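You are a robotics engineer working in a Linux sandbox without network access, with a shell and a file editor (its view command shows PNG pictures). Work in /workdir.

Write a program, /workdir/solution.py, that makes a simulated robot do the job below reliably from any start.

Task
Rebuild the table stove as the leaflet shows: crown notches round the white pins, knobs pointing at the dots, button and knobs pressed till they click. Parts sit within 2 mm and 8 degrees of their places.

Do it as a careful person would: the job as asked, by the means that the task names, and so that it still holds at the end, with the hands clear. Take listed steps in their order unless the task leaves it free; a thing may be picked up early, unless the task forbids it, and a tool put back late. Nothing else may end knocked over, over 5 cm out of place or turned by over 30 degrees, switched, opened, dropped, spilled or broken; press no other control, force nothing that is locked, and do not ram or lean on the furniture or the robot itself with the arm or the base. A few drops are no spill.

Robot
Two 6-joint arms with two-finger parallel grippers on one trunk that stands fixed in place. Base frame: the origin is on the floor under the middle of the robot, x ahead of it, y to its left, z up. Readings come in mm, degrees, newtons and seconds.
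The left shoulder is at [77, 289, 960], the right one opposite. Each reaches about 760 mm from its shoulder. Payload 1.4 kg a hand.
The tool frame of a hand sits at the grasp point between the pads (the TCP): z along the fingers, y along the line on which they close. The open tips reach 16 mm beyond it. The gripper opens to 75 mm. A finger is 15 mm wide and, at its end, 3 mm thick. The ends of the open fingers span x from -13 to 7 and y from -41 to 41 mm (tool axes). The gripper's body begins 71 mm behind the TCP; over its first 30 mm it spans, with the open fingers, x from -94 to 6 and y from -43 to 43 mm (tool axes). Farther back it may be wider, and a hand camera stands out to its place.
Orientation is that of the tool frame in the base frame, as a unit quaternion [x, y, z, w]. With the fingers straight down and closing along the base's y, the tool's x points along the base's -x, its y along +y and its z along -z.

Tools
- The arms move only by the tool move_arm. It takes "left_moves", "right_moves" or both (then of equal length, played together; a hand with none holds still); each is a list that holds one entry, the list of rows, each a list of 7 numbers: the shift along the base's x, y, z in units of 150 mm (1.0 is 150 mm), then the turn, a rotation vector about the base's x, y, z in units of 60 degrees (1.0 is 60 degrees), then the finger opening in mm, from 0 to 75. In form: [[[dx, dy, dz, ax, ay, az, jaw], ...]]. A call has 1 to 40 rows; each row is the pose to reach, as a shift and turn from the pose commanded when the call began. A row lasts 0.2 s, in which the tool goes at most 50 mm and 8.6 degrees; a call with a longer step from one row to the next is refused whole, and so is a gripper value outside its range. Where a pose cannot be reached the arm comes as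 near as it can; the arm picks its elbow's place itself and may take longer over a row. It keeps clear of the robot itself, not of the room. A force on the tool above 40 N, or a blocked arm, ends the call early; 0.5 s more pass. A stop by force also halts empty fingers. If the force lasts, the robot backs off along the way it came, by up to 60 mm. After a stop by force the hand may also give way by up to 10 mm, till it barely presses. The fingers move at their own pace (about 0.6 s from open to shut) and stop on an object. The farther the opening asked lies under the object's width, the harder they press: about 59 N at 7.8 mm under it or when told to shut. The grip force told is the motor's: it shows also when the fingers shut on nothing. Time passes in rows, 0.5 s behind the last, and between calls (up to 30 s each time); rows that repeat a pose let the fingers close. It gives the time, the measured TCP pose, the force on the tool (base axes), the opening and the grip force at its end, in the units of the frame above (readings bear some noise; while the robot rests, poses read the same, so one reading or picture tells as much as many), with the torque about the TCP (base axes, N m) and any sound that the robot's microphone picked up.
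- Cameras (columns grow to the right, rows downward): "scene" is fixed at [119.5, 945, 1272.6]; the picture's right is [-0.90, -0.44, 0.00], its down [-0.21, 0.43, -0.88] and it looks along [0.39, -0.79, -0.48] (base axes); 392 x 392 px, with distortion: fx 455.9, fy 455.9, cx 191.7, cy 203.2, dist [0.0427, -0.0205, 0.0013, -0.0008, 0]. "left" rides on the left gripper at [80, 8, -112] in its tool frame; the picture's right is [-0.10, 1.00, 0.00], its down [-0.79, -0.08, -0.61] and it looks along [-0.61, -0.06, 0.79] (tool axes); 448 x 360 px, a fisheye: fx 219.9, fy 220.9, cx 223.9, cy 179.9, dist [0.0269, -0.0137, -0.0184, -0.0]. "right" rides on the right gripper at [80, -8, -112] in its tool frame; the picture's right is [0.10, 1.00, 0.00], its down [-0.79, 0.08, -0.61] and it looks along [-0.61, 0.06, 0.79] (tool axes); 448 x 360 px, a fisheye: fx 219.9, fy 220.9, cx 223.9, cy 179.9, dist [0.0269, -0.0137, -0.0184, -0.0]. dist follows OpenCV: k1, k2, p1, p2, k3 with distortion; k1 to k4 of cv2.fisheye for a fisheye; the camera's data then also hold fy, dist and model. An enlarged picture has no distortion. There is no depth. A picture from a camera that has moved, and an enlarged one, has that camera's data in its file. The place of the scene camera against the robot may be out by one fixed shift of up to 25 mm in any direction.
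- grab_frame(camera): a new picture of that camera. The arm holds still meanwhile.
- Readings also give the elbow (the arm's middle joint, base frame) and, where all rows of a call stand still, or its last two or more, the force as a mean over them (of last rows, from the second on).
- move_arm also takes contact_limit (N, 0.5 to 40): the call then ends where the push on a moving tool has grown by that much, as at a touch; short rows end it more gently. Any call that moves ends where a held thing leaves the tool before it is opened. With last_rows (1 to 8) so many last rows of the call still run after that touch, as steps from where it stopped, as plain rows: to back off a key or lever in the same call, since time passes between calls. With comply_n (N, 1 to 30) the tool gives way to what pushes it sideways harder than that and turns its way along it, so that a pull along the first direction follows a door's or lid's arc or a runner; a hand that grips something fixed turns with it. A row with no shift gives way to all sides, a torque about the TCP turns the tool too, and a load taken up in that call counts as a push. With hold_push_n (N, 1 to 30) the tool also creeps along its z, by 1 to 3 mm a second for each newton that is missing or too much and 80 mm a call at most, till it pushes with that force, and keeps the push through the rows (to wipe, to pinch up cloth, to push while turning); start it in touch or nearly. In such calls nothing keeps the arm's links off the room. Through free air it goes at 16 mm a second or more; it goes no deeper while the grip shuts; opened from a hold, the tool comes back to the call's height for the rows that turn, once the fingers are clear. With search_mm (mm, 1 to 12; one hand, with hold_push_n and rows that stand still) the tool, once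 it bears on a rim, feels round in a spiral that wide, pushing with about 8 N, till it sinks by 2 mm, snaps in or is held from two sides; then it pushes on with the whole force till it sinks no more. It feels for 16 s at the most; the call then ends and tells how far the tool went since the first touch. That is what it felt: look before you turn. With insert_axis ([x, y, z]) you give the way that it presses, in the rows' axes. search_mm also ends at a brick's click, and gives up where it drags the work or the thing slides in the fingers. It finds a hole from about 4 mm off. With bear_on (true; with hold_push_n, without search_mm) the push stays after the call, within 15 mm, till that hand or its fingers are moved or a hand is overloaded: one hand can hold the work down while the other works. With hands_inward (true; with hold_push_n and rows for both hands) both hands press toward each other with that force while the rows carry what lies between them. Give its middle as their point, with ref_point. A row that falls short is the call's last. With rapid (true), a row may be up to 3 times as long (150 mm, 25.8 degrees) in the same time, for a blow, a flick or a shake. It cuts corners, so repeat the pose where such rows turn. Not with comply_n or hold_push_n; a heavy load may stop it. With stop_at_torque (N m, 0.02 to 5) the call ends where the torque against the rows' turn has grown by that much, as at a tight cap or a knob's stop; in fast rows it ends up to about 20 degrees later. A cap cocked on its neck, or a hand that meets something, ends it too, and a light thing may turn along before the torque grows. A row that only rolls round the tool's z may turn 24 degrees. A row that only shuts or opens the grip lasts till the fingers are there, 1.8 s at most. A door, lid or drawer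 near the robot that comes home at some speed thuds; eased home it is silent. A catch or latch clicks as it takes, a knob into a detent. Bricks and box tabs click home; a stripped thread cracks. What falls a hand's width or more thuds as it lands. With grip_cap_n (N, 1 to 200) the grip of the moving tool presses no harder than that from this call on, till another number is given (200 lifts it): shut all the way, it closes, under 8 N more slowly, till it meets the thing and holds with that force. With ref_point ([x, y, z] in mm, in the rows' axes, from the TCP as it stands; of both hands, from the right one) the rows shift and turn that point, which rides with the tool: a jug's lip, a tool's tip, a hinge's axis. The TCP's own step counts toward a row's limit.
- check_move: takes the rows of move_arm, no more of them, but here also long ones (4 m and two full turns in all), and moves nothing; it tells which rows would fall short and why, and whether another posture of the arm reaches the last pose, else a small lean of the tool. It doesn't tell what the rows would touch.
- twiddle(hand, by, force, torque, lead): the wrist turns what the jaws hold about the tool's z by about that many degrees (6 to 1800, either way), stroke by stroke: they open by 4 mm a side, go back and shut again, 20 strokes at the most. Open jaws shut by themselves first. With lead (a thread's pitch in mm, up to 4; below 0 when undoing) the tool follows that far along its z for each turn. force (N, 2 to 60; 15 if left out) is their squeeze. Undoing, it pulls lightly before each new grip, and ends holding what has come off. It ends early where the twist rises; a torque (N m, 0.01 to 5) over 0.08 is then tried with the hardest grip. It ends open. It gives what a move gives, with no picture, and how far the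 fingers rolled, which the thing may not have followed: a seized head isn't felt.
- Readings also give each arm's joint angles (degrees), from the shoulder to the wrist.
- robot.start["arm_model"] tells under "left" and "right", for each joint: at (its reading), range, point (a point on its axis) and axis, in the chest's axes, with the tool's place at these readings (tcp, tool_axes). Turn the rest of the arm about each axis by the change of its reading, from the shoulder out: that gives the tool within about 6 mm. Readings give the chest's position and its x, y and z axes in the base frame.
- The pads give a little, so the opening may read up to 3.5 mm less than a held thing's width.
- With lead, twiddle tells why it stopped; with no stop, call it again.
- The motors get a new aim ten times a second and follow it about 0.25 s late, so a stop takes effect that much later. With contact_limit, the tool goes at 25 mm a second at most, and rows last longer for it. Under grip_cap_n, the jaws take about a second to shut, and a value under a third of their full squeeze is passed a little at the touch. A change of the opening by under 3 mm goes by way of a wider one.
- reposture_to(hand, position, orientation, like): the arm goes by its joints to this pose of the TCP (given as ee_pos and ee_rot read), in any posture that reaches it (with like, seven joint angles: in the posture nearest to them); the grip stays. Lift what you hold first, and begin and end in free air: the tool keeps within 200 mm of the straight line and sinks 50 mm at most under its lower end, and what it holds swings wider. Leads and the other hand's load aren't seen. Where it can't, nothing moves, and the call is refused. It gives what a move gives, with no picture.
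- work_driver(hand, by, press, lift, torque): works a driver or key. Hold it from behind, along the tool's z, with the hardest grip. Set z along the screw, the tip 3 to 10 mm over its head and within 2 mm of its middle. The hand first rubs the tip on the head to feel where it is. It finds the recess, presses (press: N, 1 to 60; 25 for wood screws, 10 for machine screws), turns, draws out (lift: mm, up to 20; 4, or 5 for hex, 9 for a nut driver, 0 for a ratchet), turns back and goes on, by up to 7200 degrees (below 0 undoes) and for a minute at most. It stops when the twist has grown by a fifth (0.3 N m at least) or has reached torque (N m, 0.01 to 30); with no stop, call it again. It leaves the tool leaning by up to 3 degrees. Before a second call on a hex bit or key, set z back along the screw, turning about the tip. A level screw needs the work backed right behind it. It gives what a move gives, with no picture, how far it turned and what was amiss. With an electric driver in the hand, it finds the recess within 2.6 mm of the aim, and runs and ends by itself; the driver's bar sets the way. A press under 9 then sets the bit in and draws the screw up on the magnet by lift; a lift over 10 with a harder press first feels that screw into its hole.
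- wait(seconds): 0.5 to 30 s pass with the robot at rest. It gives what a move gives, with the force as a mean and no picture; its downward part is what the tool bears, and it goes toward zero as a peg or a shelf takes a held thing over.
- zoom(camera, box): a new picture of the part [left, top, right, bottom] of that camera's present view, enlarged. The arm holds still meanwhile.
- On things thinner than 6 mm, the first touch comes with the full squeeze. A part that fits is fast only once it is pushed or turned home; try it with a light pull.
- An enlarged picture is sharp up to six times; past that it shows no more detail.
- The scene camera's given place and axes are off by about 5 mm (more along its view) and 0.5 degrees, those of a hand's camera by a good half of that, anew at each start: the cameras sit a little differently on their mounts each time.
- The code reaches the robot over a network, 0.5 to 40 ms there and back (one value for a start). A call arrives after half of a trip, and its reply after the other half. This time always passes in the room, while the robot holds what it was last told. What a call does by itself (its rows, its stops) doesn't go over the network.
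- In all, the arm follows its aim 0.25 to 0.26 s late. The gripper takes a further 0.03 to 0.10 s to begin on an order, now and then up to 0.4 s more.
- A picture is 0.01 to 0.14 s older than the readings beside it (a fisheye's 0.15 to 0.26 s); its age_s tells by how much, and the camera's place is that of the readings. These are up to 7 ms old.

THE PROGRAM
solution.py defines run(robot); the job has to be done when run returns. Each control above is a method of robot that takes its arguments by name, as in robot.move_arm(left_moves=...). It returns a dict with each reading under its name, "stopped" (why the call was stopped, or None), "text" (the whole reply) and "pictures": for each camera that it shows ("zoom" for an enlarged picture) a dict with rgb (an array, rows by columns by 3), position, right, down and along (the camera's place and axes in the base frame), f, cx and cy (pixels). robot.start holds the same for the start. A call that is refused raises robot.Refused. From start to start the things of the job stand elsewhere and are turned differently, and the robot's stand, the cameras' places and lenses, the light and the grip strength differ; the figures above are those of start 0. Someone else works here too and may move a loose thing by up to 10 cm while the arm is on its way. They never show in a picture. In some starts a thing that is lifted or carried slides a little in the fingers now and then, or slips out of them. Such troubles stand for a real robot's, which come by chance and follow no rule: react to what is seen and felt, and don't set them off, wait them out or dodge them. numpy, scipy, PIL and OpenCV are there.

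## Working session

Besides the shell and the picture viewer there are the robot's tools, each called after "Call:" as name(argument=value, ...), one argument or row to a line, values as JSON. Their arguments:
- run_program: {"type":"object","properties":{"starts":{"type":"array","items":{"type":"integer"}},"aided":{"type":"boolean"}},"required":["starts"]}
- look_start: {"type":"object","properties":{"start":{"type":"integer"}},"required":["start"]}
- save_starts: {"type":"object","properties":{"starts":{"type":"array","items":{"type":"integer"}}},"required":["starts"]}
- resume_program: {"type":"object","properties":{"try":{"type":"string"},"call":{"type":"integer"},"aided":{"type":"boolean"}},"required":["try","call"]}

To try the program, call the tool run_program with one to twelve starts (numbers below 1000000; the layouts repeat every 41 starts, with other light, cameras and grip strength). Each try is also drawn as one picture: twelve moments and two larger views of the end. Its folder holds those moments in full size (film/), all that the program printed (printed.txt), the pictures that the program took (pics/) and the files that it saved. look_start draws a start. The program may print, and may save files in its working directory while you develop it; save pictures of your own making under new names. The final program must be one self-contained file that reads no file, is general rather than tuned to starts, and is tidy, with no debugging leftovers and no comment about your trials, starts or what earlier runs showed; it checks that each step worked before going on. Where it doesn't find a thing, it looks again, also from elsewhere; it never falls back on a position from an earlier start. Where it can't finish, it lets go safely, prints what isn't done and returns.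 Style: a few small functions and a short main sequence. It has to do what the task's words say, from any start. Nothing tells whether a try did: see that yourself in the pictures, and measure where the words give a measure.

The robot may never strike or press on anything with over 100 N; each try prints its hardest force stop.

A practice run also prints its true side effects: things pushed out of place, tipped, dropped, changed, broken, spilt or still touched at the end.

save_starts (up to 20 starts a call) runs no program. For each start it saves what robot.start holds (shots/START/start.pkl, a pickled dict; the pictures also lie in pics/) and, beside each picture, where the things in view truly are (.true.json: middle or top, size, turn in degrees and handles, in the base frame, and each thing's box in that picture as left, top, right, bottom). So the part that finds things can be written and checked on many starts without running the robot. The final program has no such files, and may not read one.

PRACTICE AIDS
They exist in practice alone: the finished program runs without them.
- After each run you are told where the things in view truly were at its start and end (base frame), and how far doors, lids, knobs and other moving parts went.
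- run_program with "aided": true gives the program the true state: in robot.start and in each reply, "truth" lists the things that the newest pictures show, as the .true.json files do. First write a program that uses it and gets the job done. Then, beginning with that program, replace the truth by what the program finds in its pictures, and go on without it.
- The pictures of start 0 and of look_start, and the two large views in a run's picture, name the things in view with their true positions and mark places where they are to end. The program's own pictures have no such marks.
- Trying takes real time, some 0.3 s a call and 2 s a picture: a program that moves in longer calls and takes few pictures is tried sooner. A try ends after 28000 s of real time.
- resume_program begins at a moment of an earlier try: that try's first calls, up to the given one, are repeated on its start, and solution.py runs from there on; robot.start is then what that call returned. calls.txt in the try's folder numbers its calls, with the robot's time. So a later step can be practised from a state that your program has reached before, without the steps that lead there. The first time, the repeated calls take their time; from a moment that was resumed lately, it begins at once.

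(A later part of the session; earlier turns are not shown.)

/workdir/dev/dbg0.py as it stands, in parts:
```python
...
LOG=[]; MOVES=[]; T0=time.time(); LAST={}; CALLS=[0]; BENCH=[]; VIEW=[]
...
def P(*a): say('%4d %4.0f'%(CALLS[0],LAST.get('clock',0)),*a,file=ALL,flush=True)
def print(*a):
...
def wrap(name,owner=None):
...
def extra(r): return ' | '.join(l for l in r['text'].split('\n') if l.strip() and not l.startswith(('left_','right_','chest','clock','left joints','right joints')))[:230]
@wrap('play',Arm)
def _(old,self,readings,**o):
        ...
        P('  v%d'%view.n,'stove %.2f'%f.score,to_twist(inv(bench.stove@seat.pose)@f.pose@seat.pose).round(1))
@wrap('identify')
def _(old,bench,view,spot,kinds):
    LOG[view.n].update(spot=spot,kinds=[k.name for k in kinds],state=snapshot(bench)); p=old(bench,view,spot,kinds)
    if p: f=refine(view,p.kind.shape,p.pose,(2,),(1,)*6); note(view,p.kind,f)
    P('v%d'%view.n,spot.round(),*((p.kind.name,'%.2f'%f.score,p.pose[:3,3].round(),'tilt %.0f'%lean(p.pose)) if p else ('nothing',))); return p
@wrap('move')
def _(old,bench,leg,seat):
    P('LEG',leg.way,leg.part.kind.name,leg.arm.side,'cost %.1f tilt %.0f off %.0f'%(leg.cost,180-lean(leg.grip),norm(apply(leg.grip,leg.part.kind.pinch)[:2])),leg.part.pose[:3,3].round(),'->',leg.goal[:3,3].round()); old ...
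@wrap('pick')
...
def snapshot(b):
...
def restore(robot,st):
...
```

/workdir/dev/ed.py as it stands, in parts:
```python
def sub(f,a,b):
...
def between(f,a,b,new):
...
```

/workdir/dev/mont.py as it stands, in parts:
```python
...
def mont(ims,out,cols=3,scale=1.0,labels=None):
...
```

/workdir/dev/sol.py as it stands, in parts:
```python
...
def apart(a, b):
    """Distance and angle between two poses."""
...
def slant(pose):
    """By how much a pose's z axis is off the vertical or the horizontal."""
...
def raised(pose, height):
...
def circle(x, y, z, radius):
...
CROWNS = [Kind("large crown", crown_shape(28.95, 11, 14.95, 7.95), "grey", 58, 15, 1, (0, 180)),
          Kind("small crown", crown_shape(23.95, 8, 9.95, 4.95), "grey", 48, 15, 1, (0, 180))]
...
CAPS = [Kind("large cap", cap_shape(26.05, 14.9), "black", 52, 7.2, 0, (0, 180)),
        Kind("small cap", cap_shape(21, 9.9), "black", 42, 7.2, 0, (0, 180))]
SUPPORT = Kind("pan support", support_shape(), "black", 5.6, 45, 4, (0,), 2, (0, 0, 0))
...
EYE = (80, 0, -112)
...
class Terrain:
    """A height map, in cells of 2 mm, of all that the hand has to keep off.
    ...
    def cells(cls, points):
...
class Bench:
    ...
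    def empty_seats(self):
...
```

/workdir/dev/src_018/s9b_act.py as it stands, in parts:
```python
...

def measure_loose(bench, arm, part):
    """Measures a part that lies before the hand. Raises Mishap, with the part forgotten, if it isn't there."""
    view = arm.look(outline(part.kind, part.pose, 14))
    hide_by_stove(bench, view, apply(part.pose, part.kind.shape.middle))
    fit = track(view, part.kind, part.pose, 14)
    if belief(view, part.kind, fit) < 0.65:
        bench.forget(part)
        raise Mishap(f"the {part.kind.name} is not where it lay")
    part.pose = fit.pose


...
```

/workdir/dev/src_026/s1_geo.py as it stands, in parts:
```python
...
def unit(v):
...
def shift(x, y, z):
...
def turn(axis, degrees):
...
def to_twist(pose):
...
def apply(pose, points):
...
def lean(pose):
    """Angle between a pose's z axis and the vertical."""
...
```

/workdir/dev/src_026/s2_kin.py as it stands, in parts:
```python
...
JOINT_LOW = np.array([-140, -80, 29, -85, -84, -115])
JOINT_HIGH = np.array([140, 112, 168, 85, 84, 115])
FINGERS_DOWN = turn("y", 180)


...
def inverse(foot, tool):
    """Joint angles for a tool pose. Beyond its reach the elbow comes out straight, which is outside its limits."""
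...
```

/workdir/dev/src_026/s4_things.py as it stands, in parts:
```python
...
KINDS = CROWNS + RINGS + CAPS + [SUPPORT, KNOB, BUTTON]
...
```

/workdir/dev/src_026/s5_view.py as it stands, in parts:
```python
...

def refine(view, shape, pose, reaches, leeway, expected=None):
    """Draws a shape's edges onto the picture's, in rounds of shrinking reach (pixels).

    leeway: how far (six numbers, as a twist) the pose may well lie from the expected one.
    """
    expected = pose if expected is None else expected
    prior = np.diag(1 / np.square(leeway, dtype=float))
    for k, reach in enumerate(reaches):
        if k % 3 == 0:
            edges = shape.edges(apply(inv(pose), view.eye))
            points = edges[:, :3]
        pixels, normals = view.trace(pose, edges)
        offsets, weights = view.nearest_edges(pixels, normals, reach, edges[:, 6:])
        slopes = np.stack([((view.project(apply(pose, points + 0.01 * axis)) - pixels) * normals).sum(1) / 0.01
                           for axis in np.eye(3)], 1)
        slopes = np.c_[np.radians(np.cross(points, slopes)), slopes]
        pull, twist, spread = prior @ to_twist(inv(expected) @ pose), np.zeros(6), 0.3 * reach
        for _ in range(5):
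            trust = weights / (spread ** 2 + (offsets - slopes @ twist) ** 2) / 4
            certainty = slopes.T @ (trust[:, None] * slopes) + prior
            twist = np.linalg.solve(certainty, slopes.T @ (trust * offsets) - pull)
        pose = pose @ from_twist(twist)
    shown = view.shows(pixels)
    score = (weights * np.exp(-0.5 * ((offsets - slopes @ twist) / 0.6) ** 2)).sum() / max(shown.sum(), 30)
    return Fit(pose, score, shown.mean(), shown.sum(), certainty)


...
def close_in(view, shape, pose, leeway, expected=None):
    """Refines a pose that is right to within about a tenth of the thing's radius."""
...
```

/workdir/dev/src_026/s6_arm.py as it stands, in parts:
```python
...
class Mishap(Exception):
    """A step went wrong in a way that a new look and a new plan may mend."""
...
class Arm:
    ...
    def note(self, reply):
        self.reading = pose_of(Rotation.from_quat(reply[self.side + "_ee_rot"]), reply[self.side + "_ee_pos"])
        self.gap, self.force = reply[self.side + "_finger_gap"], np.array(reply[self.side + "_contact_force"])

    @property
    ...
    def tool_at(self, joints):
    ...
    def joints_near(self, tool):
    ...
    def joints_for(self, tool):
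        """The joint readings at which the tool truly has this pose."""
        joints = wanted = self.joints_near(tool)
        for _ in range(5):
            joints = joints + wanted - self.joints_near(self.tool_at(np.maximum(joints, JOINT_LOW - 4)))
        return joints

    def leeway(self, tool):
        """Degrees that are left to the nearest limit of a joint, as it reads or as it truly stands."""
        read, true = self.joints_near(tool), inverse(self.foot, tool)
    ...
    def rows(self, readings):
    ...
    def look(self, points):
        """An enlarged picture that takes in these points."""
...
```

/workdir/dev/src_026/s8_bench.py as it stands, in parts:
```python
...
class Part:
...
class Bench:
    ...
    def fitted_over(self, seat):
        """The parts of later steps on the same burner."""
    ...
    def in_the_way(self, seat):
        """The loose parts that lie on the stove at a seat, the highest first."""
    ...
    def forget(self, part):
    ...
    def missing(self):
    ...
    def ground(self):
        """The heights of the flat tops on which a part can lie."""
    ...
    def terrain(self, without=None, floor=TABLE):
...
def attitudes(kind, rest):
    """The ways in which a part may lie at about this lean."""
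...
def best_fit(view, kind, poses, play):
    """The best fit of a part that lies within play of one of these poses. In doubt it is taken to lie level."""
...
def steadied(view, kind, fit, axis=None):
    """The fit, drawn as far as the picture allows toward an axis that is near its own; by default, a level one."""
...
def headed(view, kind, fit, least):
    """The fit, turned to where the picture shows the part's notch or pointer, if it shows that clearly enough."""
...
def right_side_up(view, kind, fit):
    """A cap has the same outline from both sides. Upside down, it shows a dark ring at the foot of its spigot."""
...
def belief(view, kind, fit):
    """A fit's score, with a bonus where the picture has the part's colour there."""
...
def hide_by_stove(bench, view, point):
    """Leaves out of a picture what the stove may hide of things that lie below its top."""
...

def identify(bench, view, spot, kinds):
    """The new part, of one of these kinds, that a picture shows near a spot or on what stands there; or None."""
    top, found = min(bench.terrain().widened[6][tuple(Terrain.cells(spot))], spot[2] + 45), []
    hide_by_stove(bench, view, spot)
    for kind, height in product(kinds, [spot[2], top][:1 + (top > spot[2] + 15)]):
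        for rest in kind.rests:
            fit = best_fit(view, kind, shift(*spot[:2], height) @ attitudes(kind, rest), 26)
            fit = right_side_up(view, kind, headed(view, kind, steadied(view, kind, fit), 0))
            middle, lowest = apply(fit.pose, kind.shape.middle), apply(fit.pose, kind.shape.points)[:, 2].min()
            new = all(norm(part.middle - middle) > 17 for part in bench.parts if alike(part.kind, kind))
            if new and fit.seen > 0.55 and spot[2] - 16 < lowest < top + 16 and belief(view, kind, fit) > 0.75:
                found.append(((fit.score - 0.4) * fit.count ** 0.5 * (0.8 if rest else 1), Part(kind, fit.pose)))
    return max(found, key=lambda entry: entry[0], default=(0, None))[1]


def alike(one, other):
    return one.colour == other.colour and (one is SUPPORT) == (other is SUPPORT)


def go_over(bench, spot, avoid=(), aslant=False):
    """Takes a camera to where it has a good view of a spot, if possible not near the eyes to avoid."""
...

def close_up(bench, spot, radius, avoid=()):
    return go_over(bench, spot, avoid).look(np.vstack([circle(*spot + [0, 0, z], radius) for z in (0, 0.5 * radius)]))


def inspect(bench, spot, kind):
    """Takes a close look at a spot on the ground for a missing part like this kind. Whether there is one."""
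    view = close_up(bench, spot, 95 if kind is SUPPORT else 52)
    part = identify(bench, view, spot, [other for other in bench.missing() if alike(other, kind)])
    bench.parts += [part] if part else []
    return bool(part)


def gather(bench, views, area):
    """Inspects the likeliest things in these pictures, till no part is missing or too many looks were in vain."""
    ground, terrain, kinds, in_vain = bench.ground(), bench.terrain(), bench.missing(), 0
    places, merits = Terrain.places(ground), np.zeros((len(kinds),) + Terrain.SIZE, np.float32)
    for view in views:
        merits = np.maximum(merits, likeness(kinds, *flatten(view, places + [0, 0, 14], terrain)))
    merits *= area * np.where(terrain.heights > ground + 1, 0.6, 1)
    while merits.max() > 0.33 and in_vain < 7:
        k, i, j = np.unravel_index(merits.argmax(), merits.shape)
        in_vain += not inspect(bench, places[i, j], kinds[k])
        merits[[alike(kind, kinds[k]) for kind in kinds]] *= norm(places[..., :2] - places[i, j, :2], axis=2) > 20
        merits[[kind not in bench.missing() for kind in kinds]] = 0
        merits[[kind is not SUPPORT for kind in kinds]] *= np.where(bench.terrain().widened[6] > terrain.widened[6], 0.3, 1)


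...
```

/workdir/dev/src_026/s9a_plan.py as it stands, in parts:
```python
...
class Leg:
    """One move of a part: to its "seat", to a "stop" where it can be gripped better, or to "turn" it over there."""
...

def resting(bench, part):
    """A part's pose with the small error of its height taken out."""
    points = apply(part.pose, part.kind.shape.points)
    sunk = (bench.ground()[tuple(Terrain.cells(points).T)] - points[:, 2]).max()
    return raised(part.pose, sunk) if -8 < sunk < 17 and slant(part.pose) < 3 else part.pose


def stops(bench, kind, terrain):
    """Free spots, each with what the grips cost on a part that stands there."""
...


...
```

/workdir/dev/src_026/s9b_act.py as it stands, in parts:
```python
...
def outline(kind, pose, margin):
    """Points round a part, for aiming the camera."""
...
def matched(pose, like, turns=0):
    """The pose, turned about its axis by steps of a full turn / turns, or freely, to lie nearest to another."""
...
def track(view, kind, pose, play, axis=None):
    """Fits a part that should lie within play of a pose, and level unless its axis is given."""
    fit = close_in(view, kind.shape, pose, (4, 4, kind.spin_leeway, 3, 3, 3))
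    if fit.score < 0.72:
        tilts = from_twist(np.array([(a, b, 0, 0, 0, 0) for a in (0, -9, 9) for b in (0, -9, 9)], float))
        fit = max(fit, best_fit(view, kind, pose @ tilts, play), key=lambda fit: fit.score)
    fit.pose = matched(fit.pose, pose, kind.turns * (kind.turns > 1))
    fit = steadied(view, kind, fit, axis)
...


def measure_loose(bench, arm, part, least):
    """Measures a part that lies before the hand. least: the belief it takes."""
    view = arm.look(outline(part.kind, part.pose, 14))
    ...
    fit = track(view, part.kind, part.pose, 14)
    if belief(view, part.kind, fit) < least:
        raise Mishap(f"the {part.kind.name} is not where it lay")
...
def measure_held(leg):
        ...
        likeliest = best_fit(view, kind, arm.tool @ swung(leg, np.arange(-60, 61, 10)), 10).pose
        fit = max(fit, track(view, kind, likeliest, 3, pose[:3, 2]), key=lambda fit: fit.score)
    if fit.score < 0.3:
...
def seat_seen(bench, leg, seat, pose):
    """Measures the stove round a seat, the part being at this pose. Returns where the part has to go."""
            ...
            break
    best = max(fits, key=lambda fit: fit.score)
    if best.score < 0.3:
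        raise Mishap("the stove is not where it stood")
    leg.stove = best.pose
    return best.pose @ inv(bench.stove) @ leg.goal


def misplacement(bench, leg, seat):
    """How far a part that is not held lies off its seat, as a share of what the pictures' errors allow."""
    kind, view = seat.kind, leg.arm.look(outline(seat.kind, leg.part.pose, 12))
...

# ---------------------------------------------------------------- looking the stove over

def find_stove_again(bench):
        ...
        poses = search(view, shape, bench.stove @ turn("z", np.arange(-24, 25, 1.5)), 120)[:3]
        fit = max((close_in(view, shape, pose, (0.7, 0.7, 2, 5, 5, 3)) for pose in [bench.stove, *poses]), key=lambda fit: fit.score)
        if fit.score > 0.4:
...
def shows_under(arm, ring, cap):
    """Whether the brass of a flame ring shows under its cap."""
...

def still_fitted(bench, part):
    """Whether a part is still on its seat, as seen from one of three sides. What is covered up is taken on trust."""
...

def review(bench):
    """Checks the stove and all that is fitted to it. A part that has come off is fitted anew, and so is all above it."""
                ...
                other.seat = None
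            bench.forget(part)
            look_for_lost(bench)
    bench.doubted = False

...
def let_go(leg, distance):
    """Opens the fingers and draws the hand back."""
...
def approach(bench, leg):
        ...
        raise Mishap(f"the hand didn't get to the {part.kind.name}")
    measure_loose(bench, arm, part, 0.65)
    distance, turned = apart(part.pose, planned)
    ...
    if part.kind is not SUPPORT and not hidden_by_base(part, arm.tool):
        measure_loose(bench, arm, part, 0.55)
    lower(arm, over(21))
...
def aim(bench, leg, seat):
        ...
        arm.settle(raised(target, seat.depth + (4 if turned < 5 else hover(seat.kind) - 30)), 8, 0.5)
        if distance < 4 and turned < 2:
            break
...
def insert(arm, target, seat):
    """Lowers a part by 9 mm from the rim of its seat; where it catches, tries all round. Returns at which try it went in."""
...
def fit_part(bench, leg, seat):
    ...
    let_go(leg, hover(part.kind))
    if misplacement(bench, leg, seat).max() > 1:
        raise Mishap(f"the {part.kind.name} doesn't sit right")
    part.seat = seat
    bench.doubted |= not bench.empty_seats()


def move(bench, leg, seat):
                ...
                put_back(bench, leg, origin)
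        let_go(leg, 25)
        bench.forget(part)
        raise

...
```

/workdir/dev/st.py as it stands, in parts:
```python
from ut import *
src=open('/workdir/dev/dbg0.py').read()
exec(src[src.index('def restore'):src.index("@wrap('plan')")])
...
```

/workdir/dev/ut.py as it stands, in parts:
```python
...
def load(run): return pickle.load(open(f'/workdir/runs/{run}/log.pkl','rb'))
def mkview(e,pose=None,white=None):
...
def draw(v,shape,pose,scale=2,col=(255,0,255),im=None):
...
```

View /workdir/v/m.png

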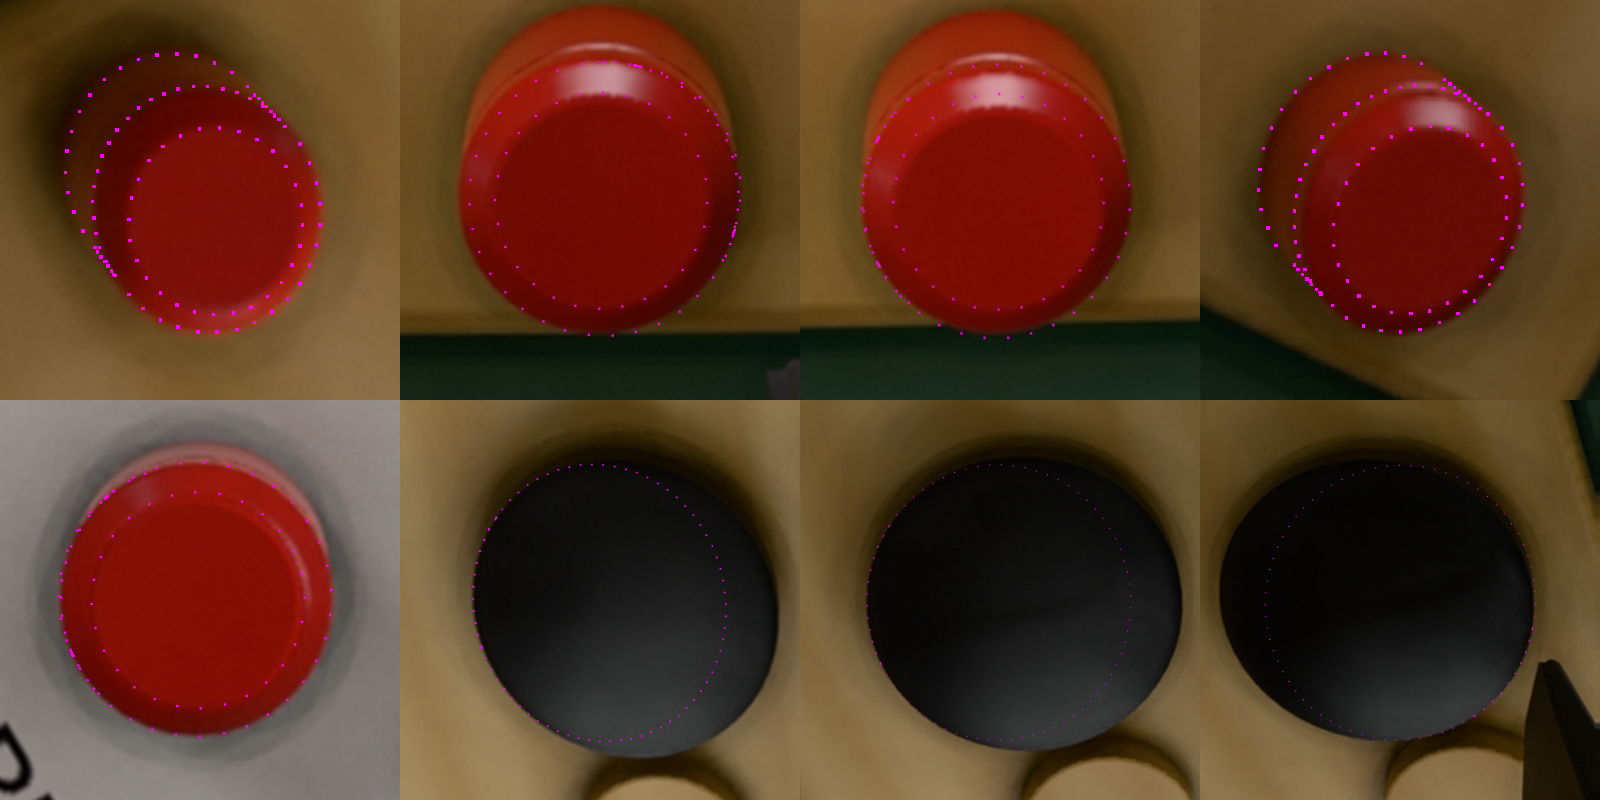

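```bash
cd /workdir/dev && cat > t59.py <<'EOF'
from ut import *
exec(open('dbg0.py').read().split("def restore")[1].split("@wrap")[0].join(["def restore",""]))
K={k.name:k for k in KINDS}
run,i=sys.argv[1],int(sys.argv[2])
L=load(run); e=L[i]; b=restore(None,e['state']); v=mkview(e); spot=e['spot']; print(e['kinds'],spot)
hide_by_stove(b,v,spot); ims=[]
for name in e['kinds']:
  kind=K[name]
  for rest in kind.rests:
    fit=best_fit(v,kind,shift(*spot)@attitudes(kind,rest),26); s0=fit.score
    fit=right_side_up(v,kind,headed(v,kind,steadied(v,kind,fit),0))
    print(name,rest,'%.2f %.2f seen %.2f bel %.2f'%(s0,fit.score,fit.seen,belief(v,kind,fit)),fit.pose[:3,3],'lean %.0f'%lean(fit.pose),fit.count)
    ims.append(draw(v,kind.shape,fit.pose,1.0001))
mont(ims,'/workdir/v/m.png',4)
EOF
python t59.py 026_start21 35
cat > t60.py <<'EOF'
from ut import *
from collections import defaultdict
K={k.name:k for k in KINDS}
R=defaultdict(list); Z=defaultdict(list)
for d in sorted(glob.glob('/workdir/runs/02[46]_start*')):
    run=d.split('/')[-1]; L=load(run)
    for i,e in enumerate(L):
        if e['kind']!='look' or not e['fits']: continue
        f=e['fits'][0] if e['tag']!='measure_held' else max(e['fits'],key=lambda f:f[2])
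        if f[0]=='stove': continue
        tag={'close_up':'ident'}.get(e['tag'],e['tag'])
        R[tag,f[0].split()[-1]].append((f[2],run,i))
        if tag=='misplacement' and i+1<len(L) and L[i+1].get('fits'):
            g=L[i+1]['fits'][-1][1]@L[i+1]['seat']; k=K[f[0]]; off=apply(f[1],k.shape.middle)-apply(g,k.shape.middle); ray=unit(e['pose'][:3,3]-g[:3,3])
            up=np.array([0,0,1.])-ray[2]*ray; s=norm(up)
            if norm(off)<8 and s>0.4: Z[f[0]].append((off@up/s/s,off@ray,np.degrees(np.arcsin(s))))
for k in sorted(R):
    v=sorted(R[k]); print(k,len(v),'median %.2f'%v[len(v)//2][0],' '.join('%.2f(%s:%d)'%(s,r[1:3]+'_'+r[9:],i) for s,r,i in v[:5]))
for k,v in Z.items(): v=np.array(v); print(k,len(v),'height by parallax %.2f +- %.2f, along ray %.2f +- %.2f'%(np.median(v[:,0]),v[:,0].std(),np.median(v[:,1]),v[:,1].std()))
EOF
python t60.py
```

```text
['large cap', 'small cap', 'knob'] [ 412. -176.  748.]
large cap 0 0.53 0.43 seen 1.00 bel 0.71 [ 404.37 -172.07  751.05] lean 2 107
large cap 180 0.42 0.42 seen 1.00 bel 0.70 [ 407.96 -173.16  745.61] lean 0 227
small cap 0 0.48 0.48 seen 1.00 bel 0.76 [ 407.42 -178.56  751.73] lean 29 90
small cap 180 0.12 0.12 seen 1.00 bel 0.40 [ 397.35 -169.01  748.07] lean 0 189
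knob 0 0.28 0.29 seen 1.00 bel 0.30 [ 450.15 -171.64  754.47] lean 29 230
knob 90 0.19 0.20 seen 1.00 bel 0.48 [ 399.62 -168.09  764.4 ] lean 90 189
knob 180 0.15 0.14 seen 1.00 bel 0.42 [ 391.54 -176.11  769.08] lean 180 149
('ident', 'button') 26 median 0.71 0.60(26_29:37) 0.61(26_21:34) 0.61(24_30:32) 0.62(24_15:38) 0.62(26_20:36)
('ident', 'cap') 53 median 0.81 0.48(26_21:35) 0.51(26_23:35) 0.54(24_20:39) 0.55(26_25:31) 0.60(26_20:40)
('ident', 'crown') 52 median 0.84 0.68(26_29:78) 0.70(24_30:36) 0.72(24_11:38) 0.75(26_15:64) 0.76(24_20:41)
('ident', 'knob') 49 median 0.77 0.53(26_29:42) 0.54(26_7:40) 0.59(24_22:43) 0.66(24_20:43) 0.66(24_30:37)
('ident', 'ring') 52 median 0.69 0.50(24_22:36) 0.53(24_30:33) 0.57(24_30:34) 0.57(26_20:38) 0.60(24_0:41)
('ident', 'support') 63 median 0.66 0.55(24_20:46) 0.55(26_20:43) 0.56(24_15:240) 0.56(24_30:41) 0.60(24_15:216)
('measure_held', 'button') 62 median 0.80 0.50(24_17:147) 0.62(24_13:171) 0.63(26_25:164) 0.63(24_17:149) 0.64(26_13:167)
('measure_held', 'cap') 139 median 0.85 0.26(26_7:104) 0.36(24_0:97) 0.37(24_0:99) 0.41(24_19:106) 0.42(24_13:94)
('measure_held', 'crown') 133 median 0.82 0.68(26_20:62) 0.68(24_20:64) 0.69(26_23:53) 0.71(24_23:55) 0.71(24_8:50)
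('measure_held', 'knob') 106 median 0.73 0.60(26_24:169) 0.62(24_20:139) 0.63(24_20:137) 0.63(26_20:146) 0.65(24_19:159)
('measure_held', 'ring') 123 median 0.82 0.69(26_29:123) 0.69(24_15:85) 0.70(24_11:80) 0.72(26_15:90) 0.72(24_15:87)
('measure_held', 'support') 135 median 0.56 0.18(24_15:212) 0.20(24_15:193) 0.20(24_15:243) 0.26(24_15:138) 0.31(24_15:191)
('measure_loose', 'button') 82 median 0.68 0.52(26_29:194) 0.54(26_29:188) 0.55(26_25:163) 0.57(24_23:144) 0.58(26_19:152)
('measure_loose', 'cap') 161 median 0.88 0.36(26_21:127) 0.44(26_21:126) 0.52(24_20:98) 0.55(26_7:122) 0.55(24_15:105)
('measure_loose', 'crown') 173 median 0.84 0.02(26_15:58) 0.06(26_29:73) 0.06(26_23:62) 0.12(24_30:60) 0.71(24_30:47)
('measure_loose', 'knob') 120 median 0.77 0.06(26_25:140) 0.59(24_30:171) 0.62(26_21:176) 0.63(26_21:197) 0.63(26_29:180)
('measure_loose', 'ring') 157 median 0.77 0.00(24_17:75) 0.02(26_13:73) 0.04(24_11:71) 0.50(26_24:69) 0.64(26_29:110)
('measure_loose', 'support') 70 median 0.63 0.52(24_15:208) 0.53(24_15:143) 0.53(24_15:210) 0.53(24_15:232) 0.54(24_15:215)
('misplacement', 'button') 36 median 0.66 0.53(26_15:165) 0.54(24_20:150) 0.54(26_29:236) 0.55(26_24:176) 0.57(24_8:151)
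('misplacement', 'cap') 77 median 0.86 0.58(24_30:127) 0.60(26_15:106) 0.64(24_11:115) 0.71(24_0:101) 0.72(26_24:113)
('misplacement', 'crown') 48 median 0.84 0.69(26_29:103) 0.76(26_21:97) 0.77(24_22:57) 0.77(26_24:52) 0.77(24_8:54)
('misplacement', 'knob') 71 median 0.78 0.66(24_20:141) 0.66(26_24:171) 0.67(26_7:185) 0.68(26_20:148) 0.68(26_15:160)
('misplacement', 'ring') 50 median 0.73 0.61(26_15:94) 0.63(26_21:110) 0.63(26_7:82) 0.63(24_15:89) 0.64(26_0:81)
('misplacement', 'support') 77 median 0.60 0.25(24_15:176) 0.46(24_20:129) 0.50(24_15:205) 0.51(24_15:228) 0.54(24_8:122)
('shows_under', 'cap') 28 median 0.83 0.72(26_20:183) 0.73(26_15:177) 0.74(26_20:184) 0.76(26_24:189) 0.76(26_29:248)
small crown 10 height by parallax 0.47 +- 0.59, along ray -0.05 +- 0.22
small flame ring 9 height by parallax 0.24 +- 0.42, along ray -0.30 +- 0.43
small cap 26 height by parallax 0.60 +- 1.26, along ray -1.31 +- 1.11
pan support 68 height by parallax -0.75 +- 0.56, along ray -0.29 +- 0.50
large crown 13 height by parallax 0.43 +- 0.61, along ray -0.13 +- 0.29
large flame ring 5 height by parallax -0.15 +- 0.67, along ray -0.36 +- 0.58
large cap 22 height by parallax 0.73 +- 1.17, along ray -1.18 +- 0.64
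knob 36 height by parallax -0.22 +- 0.47, along ray 0.45 +- 0.75
button 15 height by parallax 0.07 +- 0.15, along ray -0.77 +- 1.21
```

View /workdir/v/m.png

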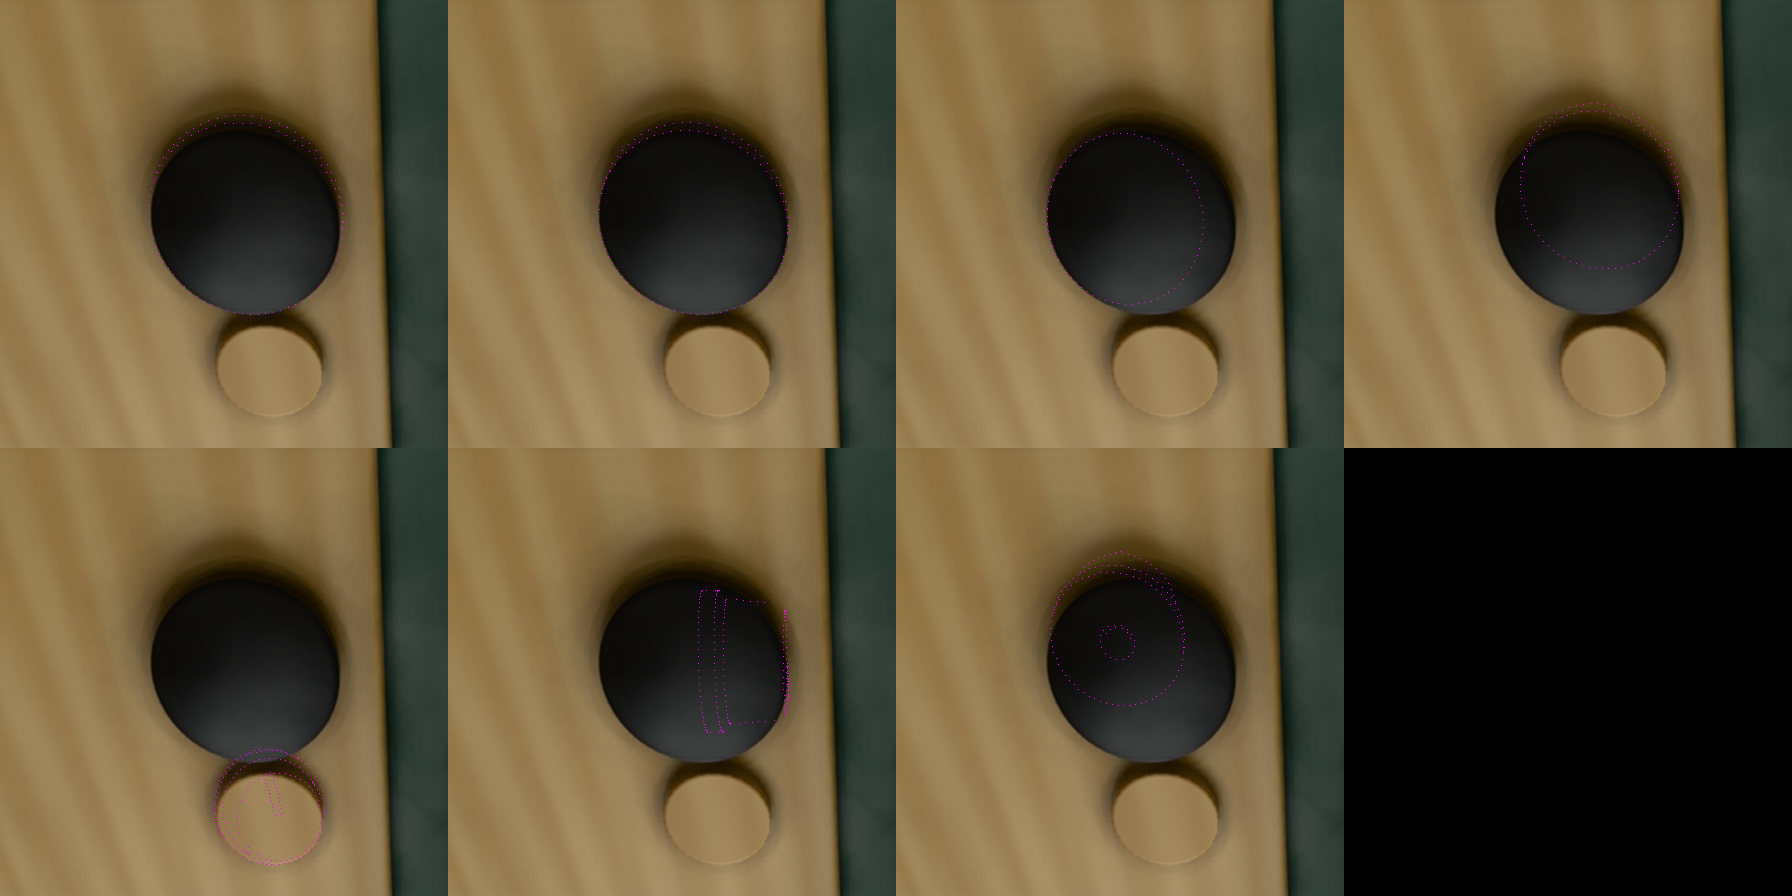

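```bash
cd /workdir/dev && cat > t61.py <<'EOF'
from ut import *
exec(open('dbg0.py').read().split("def restore")[1].split("@wrap")[0].join(["def restore",""]))
rng=np.random.default_rng(1); rows=[]
for d in sorted(glob.glob('/workdir/runs/02[46]_start*'))[::2]:
    L=load(d.split('/')[-1]); st=[e for e in L if e['kind']=='state'][0]; b=restore(None,st)
    for arm in b.arms:
        T=shift(rng.uniform(300,760,3000),rng.uniform(-400,600,3000),rng.uniform(750,900,3000))@turn('z',rng.uniform(-60,60,3000))@turn('y',180-rng.uniform(0,50,3000))
        lw=arm.leeway(T); T=T[(lw>-14)&(lw<8)]; lw=arm.leeway(T); j=arm.joints_for(T); tw=to_twist(inv(arm.tool_at(j))@T)
        el=np.minimum(arm.joints_near(T),inverse(arm.foot,T))[:,2]<45
        rows.append(np.c_[lw,norm(tw[:,3:],axis=1),j[:,2]][el])
r=np.vstack(rows)
for lo,hi in ((-14,-10),(-10,-6),(-6,-4),(-4,-2),(-2,-1),(-1,0),(0,1.5),(1.5,4),(4,8)):
    w=r[(r[:,0]>=lo)&(r[:,0]<hi)]; print(lo,hi,len(w),np.percentile(w[:,1],[50,90,99,100]),'elbow',np.percentile(w[:,2],[0,50]))
EOF
python t61.py
```

```text
-14 -10 100 [220.28 680.41 834.87 851.66] elbow [-33.9    4.43]
-10 -6 197 [  4.36 696.9  888.27 932.07] elbow [-16.    25.14]
-6 -4 115 [  0.    54.87 963.03 987.87] elbow [ 7.73 28.2 ]
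-4 -2 173 [ 0.    0.4  38.26 47.43] elbow [15.75 30.78]
-2 -1 65 [0.   0.02 0.04 0.06] elbow [25.2  32.01]
-1 0 100 [0.   0.01 0.01 0.03] elbow [26.63 33.35]
0 1.5 125 [0.   0.   0.   0.01] elbow [28.28 34.21]
1.5 4 266 [0. 0. 0. 0.] elbow [29.72 35.37]
4 8 416 [0. 0. 0. 0.] elbow [32.63 39.15]
```

```bash
cd /workdir/dev && cat > /tmp/e.py <<'EOF'
import sys; sys.path.insert(0,'/workdir/dev')
from ed import *
sub('src/s2_kin.py','FINGERS_DOWN = turn("y", 180)\n','')
sub('src/s6_arm.py','''        self.gap, self.force = reply[self.side + "_finger_gap"], np.array(reply[self.side + "_contact_force"])
''','''        self.gap = reply[self.side + "_finger_gap"]
''')
sub('src/s6_arm.py','''np.maximum(joints, JOINT_LOW - 4)))
        return joints
''','''np.maximum(joints, JOINT_LOW - 4)))
        if apart(self.tool_at(joints), tool)[0] > 2:
            raise Mishap("a place is out of the arm's reach")
        return joints
''')
sub('dev/dbg0.py',"@wrap('play',Arm)","@wrap('note',Arm)\ndef _(old,self,reply):\n    old(self,reply); self.force=np.array(reply[self.side+'_contact_force'])\n@wrap('play',Arm)")
# identification
between('src/s8_bench.py','def identify(','def alike(','''def resting(bench, kind, pose, way=(0, 0, 1)):
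    """A level part's pose, slid along a way till it rests on the ground, if that is near."""
    points = apply(pose, kind.shape.points)
    sunk = (bench.ground()[tuple(Terrain.cells(points).T)] - points[:, 2]).max()
    return shift(*np.multiply(way, sunk / way[2])) @ pose if -8 < sunk < 17 and slant(pose) < 3 else pose


def identify(bench, view, spot, kinds):
    """The kinds and fits of new parts that a picture may show near a spot, or on what stands there."""
    top, found = min(bench.terrain().widened[6][tuple(Terrain.cells(spot))], spot[2] + 45), []
    hide_by_stove(bench, view, spot)
    for kind, height in product(kinds, [spot[2], top][:1 + (top > spot[2] + 15)]):
        for rest in kind.rests:
            fit = best_fit(view, kind, shift(*spot[:2], height) @ attitudes(kind, rest), 26)
            fit = right_side_up(view, kind, headed(view, kind, steadied(view, kind, fit), 0))
            middle, lowest = apply(fit.pose, kind.shape.middle), apply(fit.pose, kind.shape.points)[:, 2].min()
            new = all(norm(part.middle - middle) > 17 for part in bench.parts if alike(part.kind, kind))
            if new and fit.seen > 0.55 and spot[2] - 16 < lowest < top + 16 and belief(view, kind, fit) > 0.75:
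                found.append((kind, replace(fit, pose=resting(bench, kind, fit.pose, view.eye - middle))))
    return found


''')
between('src/s8_bench.py','def close_up(','def gather(','''def close_up(bench, spot, radius, avoid=()):
    return go_over(bench, spot, avoid).look(np.vstack([circle(*spot + [0, 0, z], radius) for z in (0, 0.5 * radius)]))


def inspect(bench, spot, like):
    """Takes a close look, or two if in doubt, at a spot on the ground for a missing part. Whether there is one."""
    def merit(candidate):
        return (candidate[1].score - 0.4) * candidate[1].count ** 0.5 * (0.8 if lean(candidate[1].pose) > 50 else 1)

    kinds, radius = [kind for kind in bench.missing() if alike(kind, like)], 95 if like is SUPPORT else 52
    view = close_up(bench, spot, radius)
    found = identify(bench, view, spot, kinds)
    if found and max(found, key=merit)[1].score < 0.6:
        found += identify(bench, close_up(bench, spot, radius, [view.eye]), spot, kinds)
    if found:
        kind, fit = max(found, key=merit)
        bench.parts.append(Part(kind, fit.pose))
    return bool(found)


''')
between('src/s9a_plan.py','def resting(','def stops(','')
sub('src/s9a_plan.py','resting(bench, part)','resting(bench, kind, part.pose)')
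sub('src/s9b_act.py','''    fit = close_in(view, kind.shape, pose, (4, 4, kind.spin_leeway, 3, 3, 3))
''','''    leeway = (4, 4, kind.spin_leeway, 3, 3, 3)
    fit = best(refine(view, kind.shape, pose, (4, 3, 2, 2), leeway), close_in(view, kind.shape, pose, leeway))
''')
sub('src/s9b_act.py','fit = max(fit, best_fit(view, kind, pose @ tilts, play), key=lambda fit: fit.score)','fit = best(fit, best_fit(view, kind, pose @ tilts, play))')
sub('src/s9b_act.py','fit = max(fit, track(view, kind, likeliest, 3, pose[:3, 2]), key=lambda fit: fit.score)','fit = best(fit, track(view, kind, likeliest, 3, pose[:3, 2]))')
sub('src/s9b_act.py','''    best = max(fits, key=lambda fit: fit.score)
    if best.score < 0.3:
        raise Mishap("the stove is not where it stood")
    leg.stove = best.pose
    return best.pose @ inv(bench.stove) @ leg.goal
''','''    if best(*fits).score < 0.3:
        raise Mishap("the stove is not where it stood")
    leg.stove = best(*fits).pose
    return leg.stove @ inv(bench.stove) @ leg.goal
''')
sub('src/s9b_act.py','fit = max((close_in(view, shape, pose, (0.7, 0.7, 2, 5, 5, 3)) for pose in [bench.stove, *poses]), key=lambda fit: fit.score)','fit = best(*(close_in(view, shape, pose, (0.7, 0.7, 2, 5, 5, 3)) for pose in [bench.stove, *poses]))')
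sub('src/s5_view.py','''

def refine(''','''

def best(*fits):
    return max(fits, key=lambda fit: fit.score)


def refine(''')
sub('src/s9b_act.py','''def measure_loose(bench, arm, part, least):
    """Measures a part that lies before the hand. least: the belief it takes."""''','''def measure_loose(bench, arm, part):
    """Measures a part that lies before the hand."""''')
sub('src/s9b_act.py','fit) < least:','fit) < 0.7:')
sub('src/s9b_act.py','measure_loose(bench, arm, part, 0.65)','measure_loose(bench, arm, part)')
sub('src/s9b_act.py','measure_loose(bench, arm, part, 0.55)','measure_loose(bench, arm, part)')
sub('src/s9b_act.py','"""How far a part that is not held lies off its seat, as a share of what the pictures\' errors allow."""','"""How far a part that is not held lies off its seat, in five respects, as shares of what the pictures\' errors allow."""')
between('src/s9b_act.py','def still_fitted(','def review(','''def sits_right(bench, leg, seat):
    """Whether a part is on its seat. If the camera says no from where it is, it has to say yes from two other sides."""
    caps, eyes = [part for part in bench.fitted_over(seat) if part.kind in CAPS], []
    while True:
        right = shows_under(leg.arm, leg.part, caps[0]) if caps else misplacement(bench, leg, seat).max() < 1
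        eyes.append(apply(leg.arm.tool, EYE))
        if right != (len(eyes) == 2) or len(eyes) == 3:
            return right
        leg = replace(leg, arm=go_over(bench, leg.part.middle, eyes, aslant=True), stove=None)


def still_fitted(bench, part):
    """Checks a fitted part from aslant. What is covered up is taken on trust."""
    if bench.in_the_way(part.seat) or (part.kind in CROWNS and bench.fitted_over(part.seat)):
        return True
    return sits_right(bench, Leg(0, arm=go_over(bench, part.middle, aslant=True), part=part, goal=part.pose), part.seat)


''')
sub('src/s9b_act.py','if misplacement(bench, leg, seat).max() > 1:','if not sits_right(bench, leg, seat):')
sub('src/s9b_act.py','''        let_go(leg, 25)
        bench.forget(part)
''','''        bench.forget(part)
        let_go(leg, 25)
''')
sub('src/s9b_act.py','''    for _ in range(5):
        target = seat_seen(bench, leg, seat, arm.tool @ leg.held) @ inv(leg.held)
        distance, turned = apart(arm.tool, raised(target, seat.depth + 4))
''','''    for _ in range(6):
        target = seat_seen(bench, leg, seat, arm.tool @ leg.held) @ inv(leg.held)
        aside, (distance, turned) = norm((arm.tool - target)[:2, 3]), apart(arm.tool, raised(target, seat.depth + 4))
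''')
sub('src/s9b_act.py','if distance < 4 and turned < 2:','if aside < 1.2 and distance < 4 and turned < 2:')
between('dev/dbg0.py',"@wrap('identify')","@wrap('move')","""@wrap('identify')
def _(old,bench,view,spot,kinds):
    LOG[view.n].update(spot=spot,kinds=[k.name for k in kinds],state=snapshot(bench)); r=old(bench,view,spot,kinds)
    for k,f in sorted(r,key=lambda c:c[1].score): note(view,k,f)
    P('v%d'%view.n,spot.round(),*(['%s %.2f %s tilt %.0f;'%(k.name,f.score,f.pose[:3,3].round(),lean(f.pose)) for k,f in r] or ['nothing'])); return r
""")
EOF
python /tmp/e.py && cd .. && dev/build.sh dev/dbg0.py && python dev/lint.py dev/sol.py | grep -v "unused local"; grep -n "best\b" src/*.py | cut -c1-170
```

```text
unused globals ['run', 'stove_shape']
stored only set()
max line 140 lines 1831
src/s5_view.py:84:        best = np.arange(len(pixels)), merit.argmax(1)
src/s5_view.py:85:        fine = 0.5 * (before - after)[best] / np.minimum((before - 2 * peak + after)[best], -1e-6)
src/s5_view.py:86:        weight = np.clip((peak[best] - 0.07) / 0.3, 0, 1) * (merit[best] > 0) * self.shows(pixels)
src/s5_view.py:87:        return offsets[1:-1][best[1]] + pitch * np.clip(fine, -0.5, 0.5), weight
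src/s5_view.py:108:def best(*fits):
src/s5_view.py:140:    """Slides each pose, by up to play mm, to where its edges meet the picture's best. Best pose first."""
src/s7_cal.py:56:    best = [np.array(pairs) for pairs in sorted(found, key=found.get, reverse=True)[:3]]
src/s7_cal.py:57:    return [(SOCKETS[pairs >= 0], spots[pairs[pairs >= 0]]) for pairs in best if (pairs >= 0).sum() > 4]
src/s7_cal.py:70:    best = max(found, key=lambda candidate: candidate[0].score, default=None)
src/s7_cal.py:71:    return best if best and best[0].score > 0.3 and best[0].seen > 0.5 else None
src/s8_bench.py:149:            best = (shown @ wanted * (1 - abs(joints - arm.joints).max(1) / 600)).argmax()
src/s8_bench.py:151:            arm.travel(tools[best], bench.terrain(floor=830))
src/s8_bench.py:152:            views.append(arm.look(np.vstack([spots[shown[best] > 0] + corner for corner in block(-30, 30, -30, 30, 0)])))
src/s8_bench.py:153:            left = shown[best] == 0
src/s8_bench.py:195:    """The best fit of a part that lies within play of one of these poses. In doubt it is taken to lie level."""
src/s8_bench.py:208:    best = max(fits, key=merit)
src/s8_bench.py:209:    return max(best, fitted(best.pose), key=merit)
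src/s9b_act.py:19:    fit = best(refine(view, kind.shape, pose, (4, 3, 2, 2), leeway), close_in(view, kind.shape, pose, leeway))
src/s9b_act.py:22:        fit = best(fit, best_fit(view, kind, pose @ tilts, play))
src/s9b_act.py:62:        fit = best(fit, track(view, kind, likeliest, 3, pose[:3, 2]))
src/s9b_act.py:79:    if best(*fits).score < 0.3:
src/s9b_act.py:81:    leg.stove = best(*fits).pose
src/s9b_act.py:104:        fit = best(*(close_in(view, shape, pose, (0.7, 0.7, 2, 5, 5, 3)) for pose in [bench.stove, *poses]))
```

```bash
cd /workdir/dev && cat > /tmp/e.py <<'EOF'
import sys,re; sys.path.insert(0,'/workdir/dev')
from ed import *
for f in ('s5_view','s9b_act'):
    p=f'/workdir/src/{f}.py'; s=open(p).read(); open(p,'w').write(re.sub(r'\bbest\(', 'closest(', s))
between('src/s9b_act.py','def sits_right(','def review(','''def still_fitted(bench, part):
    """Whether a part is on its seat. If a first look says no, two from other sides must say yes. What is covered is trusted."""
    caps, eyes = [other for other in bench.fitted_over(part.seat) if other.kind in CAPS], []

    def looks_right():
        arm = go_over(bench, part.middle, eyes, aslant=True)
        eyes.append(apply(arm.tool, EYE))
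        return shows_under(arm, part, caps[0]) if caps else sits_right(bench, Leg(0, arm=arm, part=part, goal=part.pose))

    covered = bench.in_the_way(part.seat) or (part.kind in CROWNS and bench.fitted_over(part.seat))
    return bool(covered) or looks_right() or (looks_right() and looks_right())


''')
between('src/s9b_act.py','def misplacement(','# ---------------------------------------------------------------- looking the stove over','''def misplacement(bench, leg):
    """A fitted part's tilt and turn against its seat, its shift across and along the camera's view, and its fit's doubt."""
    kind, view = leg.part.kind, leg.arm.look(outline(leg.part.kind, leg.part.pose, 12))
    fit = track(view, kind, leg.part.pose, 8)
    goal = seat_seen(bench, leg, leg.part.seat, fit.pose)
    turned = to_twist(inv(goal) @ matched(fit.pose, goal, kind.turns))
    off, ray = apply(fit.pose, kind.shape.middle) - apply(goal, kind.shape.middle), unit(view.eye - goal[:3, 3])
    return np.array([norm(turned[:2]), abs(turned[2]), norm(np.cross(off, ray)), abs(off @ ray), 1 - fit.score])


def sits_right(bench, leg):
    return (misplacement(bench, leg) < (6, 5.5, 2.4, 4.5, 0.7)).all()


''')
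sub('src/s9b_act.py','''    if not sits_right(bench, leg, seat):
        raise Mishap(f"the {part.kind.name} doesn't sit right")
    part.seat = seat
    bench.doubted |= not bench.empty_seats()
''','''    part.seat = seat
    bench.doubted |= not sits_right(bench, leg) or not bench.empty_seats()
''')
sub('dev/dbg0.py',"""def _(old,bench,leg,seat):
    m=old(bench,leg,seat); P('  seated?',seat.kind.name,m.round(2)); return m""","""def _(old,bench,leg):
    m=old(bench,leg); P('  seated?',leg.part.kind.name,(m/(6,5.5,2.4,4.5,.7)).round(2)); return m""")
EOF
python /tmp/e.py && cd .. && dev/build.sh dev/dbg0.py && python dev/lint.py dev/sol.py | grep -v "unused local"; cat dev/dbg1.py; sed -n 60,150p src/s9b_act.py
```

```text
unused globals ['run', 'stove_shape']
stored only set()
max line 140 lines 1827


# ---- development: probe the self-collision check, then flip parts on purpose
def flip(bench,part,leaning):
    kind=part.kind; terrain=bench.terrain(without=part); start=grip_costs(bench,kind,resting(bench,part),terrain,1); best=(NEVER,)
    for spot in free_spots(bench,CROWNS[0],terrain)[2:14:2]:
        if spot[2]>760: continue
        for az,h in product(range(0,360,45),(45,65)):
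            goal=shift(*spot+[0,0,h])@turn('z',az)@laid(kind,turn('y',leaning)); tot=h/3+start[:,None]+by_spin(grip_costs(bench,kind,goal,terrain,1))
            k,steps,*g=np.unravel_index(tot.argmin(),tot.shape)
            if tot.min()<best[0]: best=(tot.min(),Leg(tot.min(),'stop',bench.arms[k],part,grips(kind)[tuple(g)],goal@turn('z',10*steps)))
    if best[0]>=NEVER: return P('no flip for',kind.name)
    leg=best[1]; P('FLIP',kind.name,leaning,leg.goal[:3,3].round())
    if not approach(bench,leg) and not approach(bench,leg): return
    pick(leg); carry(bench,leg,40); leg.arm.settle(leg.goal@inv(leg.held)); let_go(leg,40); bench.forget(part); look_for_lost(bench)
@wrap('survey')
def _(old,bench):
    old(bench)
    for part,leaning in zip([p for k in (CROWNS[1],CAPS[0],CAPS[1],KNOB,BUTTON) for p in bench.loose(k)],(120,120,120,120,110,120)):
        try: flip(bench,part,leaning)
        except Mishap as m: P('flip failed',m)
    if fit.score < 0.5:
        likeliest = best_fit(view, kind, arm.tool @ swung(leg, np.arange(-60, 61, 10)), 10).pose
        fit = closest(fit, track(view, kind, likeliest, 3, pose[:3, 2]))
    if fit.score < 0.3:
        raise Mishap(f"the {kind.name} can't be made out in the fingers")
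    leg.held = inv(arm.tool) @ fit.pose


def seat_seen(bench, leg, seat, pose):
    """Measures the stove round a seat, the part being at this pose. Returns where the part has to go."""
    view = leg.arm.look(apply(bench.stove @ seat.pose, circle(0, 0, 0, 110)))
    view.cover(hulls_of(seat.kind, pose))
    shape, fits = Assembly(bench.built(), seat.pose[:3, 3], 220), []
    for play in (0, 3, 6, 12) if leg.stove is not None else (3, 0, 6, 12):
        guess = bench.stove if leg.stove is None else leg.stove
        guess = search(view, shape, guess[None], play)[0] if play else guess
        fits.append(close_in(view, shape, guess, (0.7, 0.7, 1, 4, 4, 3), bench.stove))
        if fits[-1].score > 0.6:
            break
    if closest(*fits).score < 0.3:
        raise Mishap("the stove is not where it stood")
    leg.stove = closest(*fits).pose
    return leg.stove @ inv(bench.stove) @ leg.goal


def misplacement(bench, leg):
    """A fitted part's tilt and turn against its seat, its shift across and along the camera's view, and its fit's doubt."""
    kind, view = leg.part.kind, leg.arm.look(outline(leg.part.kind, leg.part.pose, 12))
    fit = track(view, kind, leg.part.pose, 8)
    goal = seat_seen(bench, leg, leg.part.seat, fit.pose)
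    turned = to_twist(inv(goal) @ matched(fit.pose, goal, kind.turns))
    off, ray = apply(fit.pose, kind.shape.middle) - apply(goal, kind.shape.middle), unit(view.eye - goal[:3, 3])
    return np.array([norm(turned[:2]), abs(turned[2]), norm(np.cross(off, ray)), abs(off @ ray), 1 - fit.score])


def sits_right(bench, leg):
    return (misplacement(bench, leg) < (6, 5.5, 2.4, 4.5, 0.7)).all()


# ---------------------------------------------------------------- looking the stove over

def find_stove_again(bench):
    """Looks for the stove from above, in case it was pushed."""
    shape, eyes = Assembly(bench.built(), np.zeros(3), 300), []
    for _ in range(2):
        view = close_up(bench, bench.stove[:3, 3], 300, eyes)
        poses = search(view, shape, bench.stove @ turn("z", np.arange(-24, 25, 1.5)), 120)[:3]
        fit = closest(*(close_in(view, shape, pose, (0.7, 0.7, 2, 5, 5, 3)) for pose in [bench.stove, *poses]))
        if fit.score > 0.4:
            if apart(fit.pose, bench.stove)[0] > 5 or apart(fit.pose, bench.stove)[1] > 1.5:
                bench.stove = shift(*fit.pose[:2, 3], STOVE_TOP) @ turn("z", heading(fit.pose))
            break
        eyes.append(view.eye)
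    for part in bench.fitted(bench.seats):
        part.pose = bench.stove @ part.seat.pose


def shows_under(arm, ring, cap):
    """Whether the brass of a flame ring shows under its cap."""
    view = arm.look(outline(cap.kind, cap.pose, 12))
    pose = track(view, cap.kind, cap.pose, 8).pose
    view.cover(hulls_of(cap.kind, pose))
    return colour_share(view, ring.kind, pose @ inv(cap.seat.pose) @ ring.seat.pose) > 0.15


def still_fitted(bench, part):
    """Whether a part is on its seat. If a first look says no, two from other sides must say yes. What is covered is trusted."""
    caps, eyes = [other for other in bench.fitted_over(part.seat) if other.kind in CAPS], []

    def looks_right():
        arm = go_over(bench, part.middle, eyes, aslant=True)
        eyes.append(apply(arm.tool, EYE))
        return shows_under(arm, part, caps[0]) if caps else sits_right(bench, Leg(0, arm=arm, part=part, goal=part.pose))

    covered = bench.in_the_way(part.seat) or (part.kind in CROWNS and bench.fitted_over(part.seat))
    return bool(covered) or looks_right() or (looks_right() and looks_right())


def review(bench):
    """Checks the stove and all that is fitted to it. A part that has come off is fitted anew, and so is all above it."""
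    find_stove_again(bench)
    look_for_lost(bench)
    for part in bench.fitted(bench.seats[::-1]):
        if not still_fitted(bench, part):
            print(f"The {part.kind.name} has come off its seat.")
            for other in bench.fitted_over(part.seat):
                other.seat = None
            bench.forget(part)
            look_for_lost(bench)
    bench.doubted = False
```

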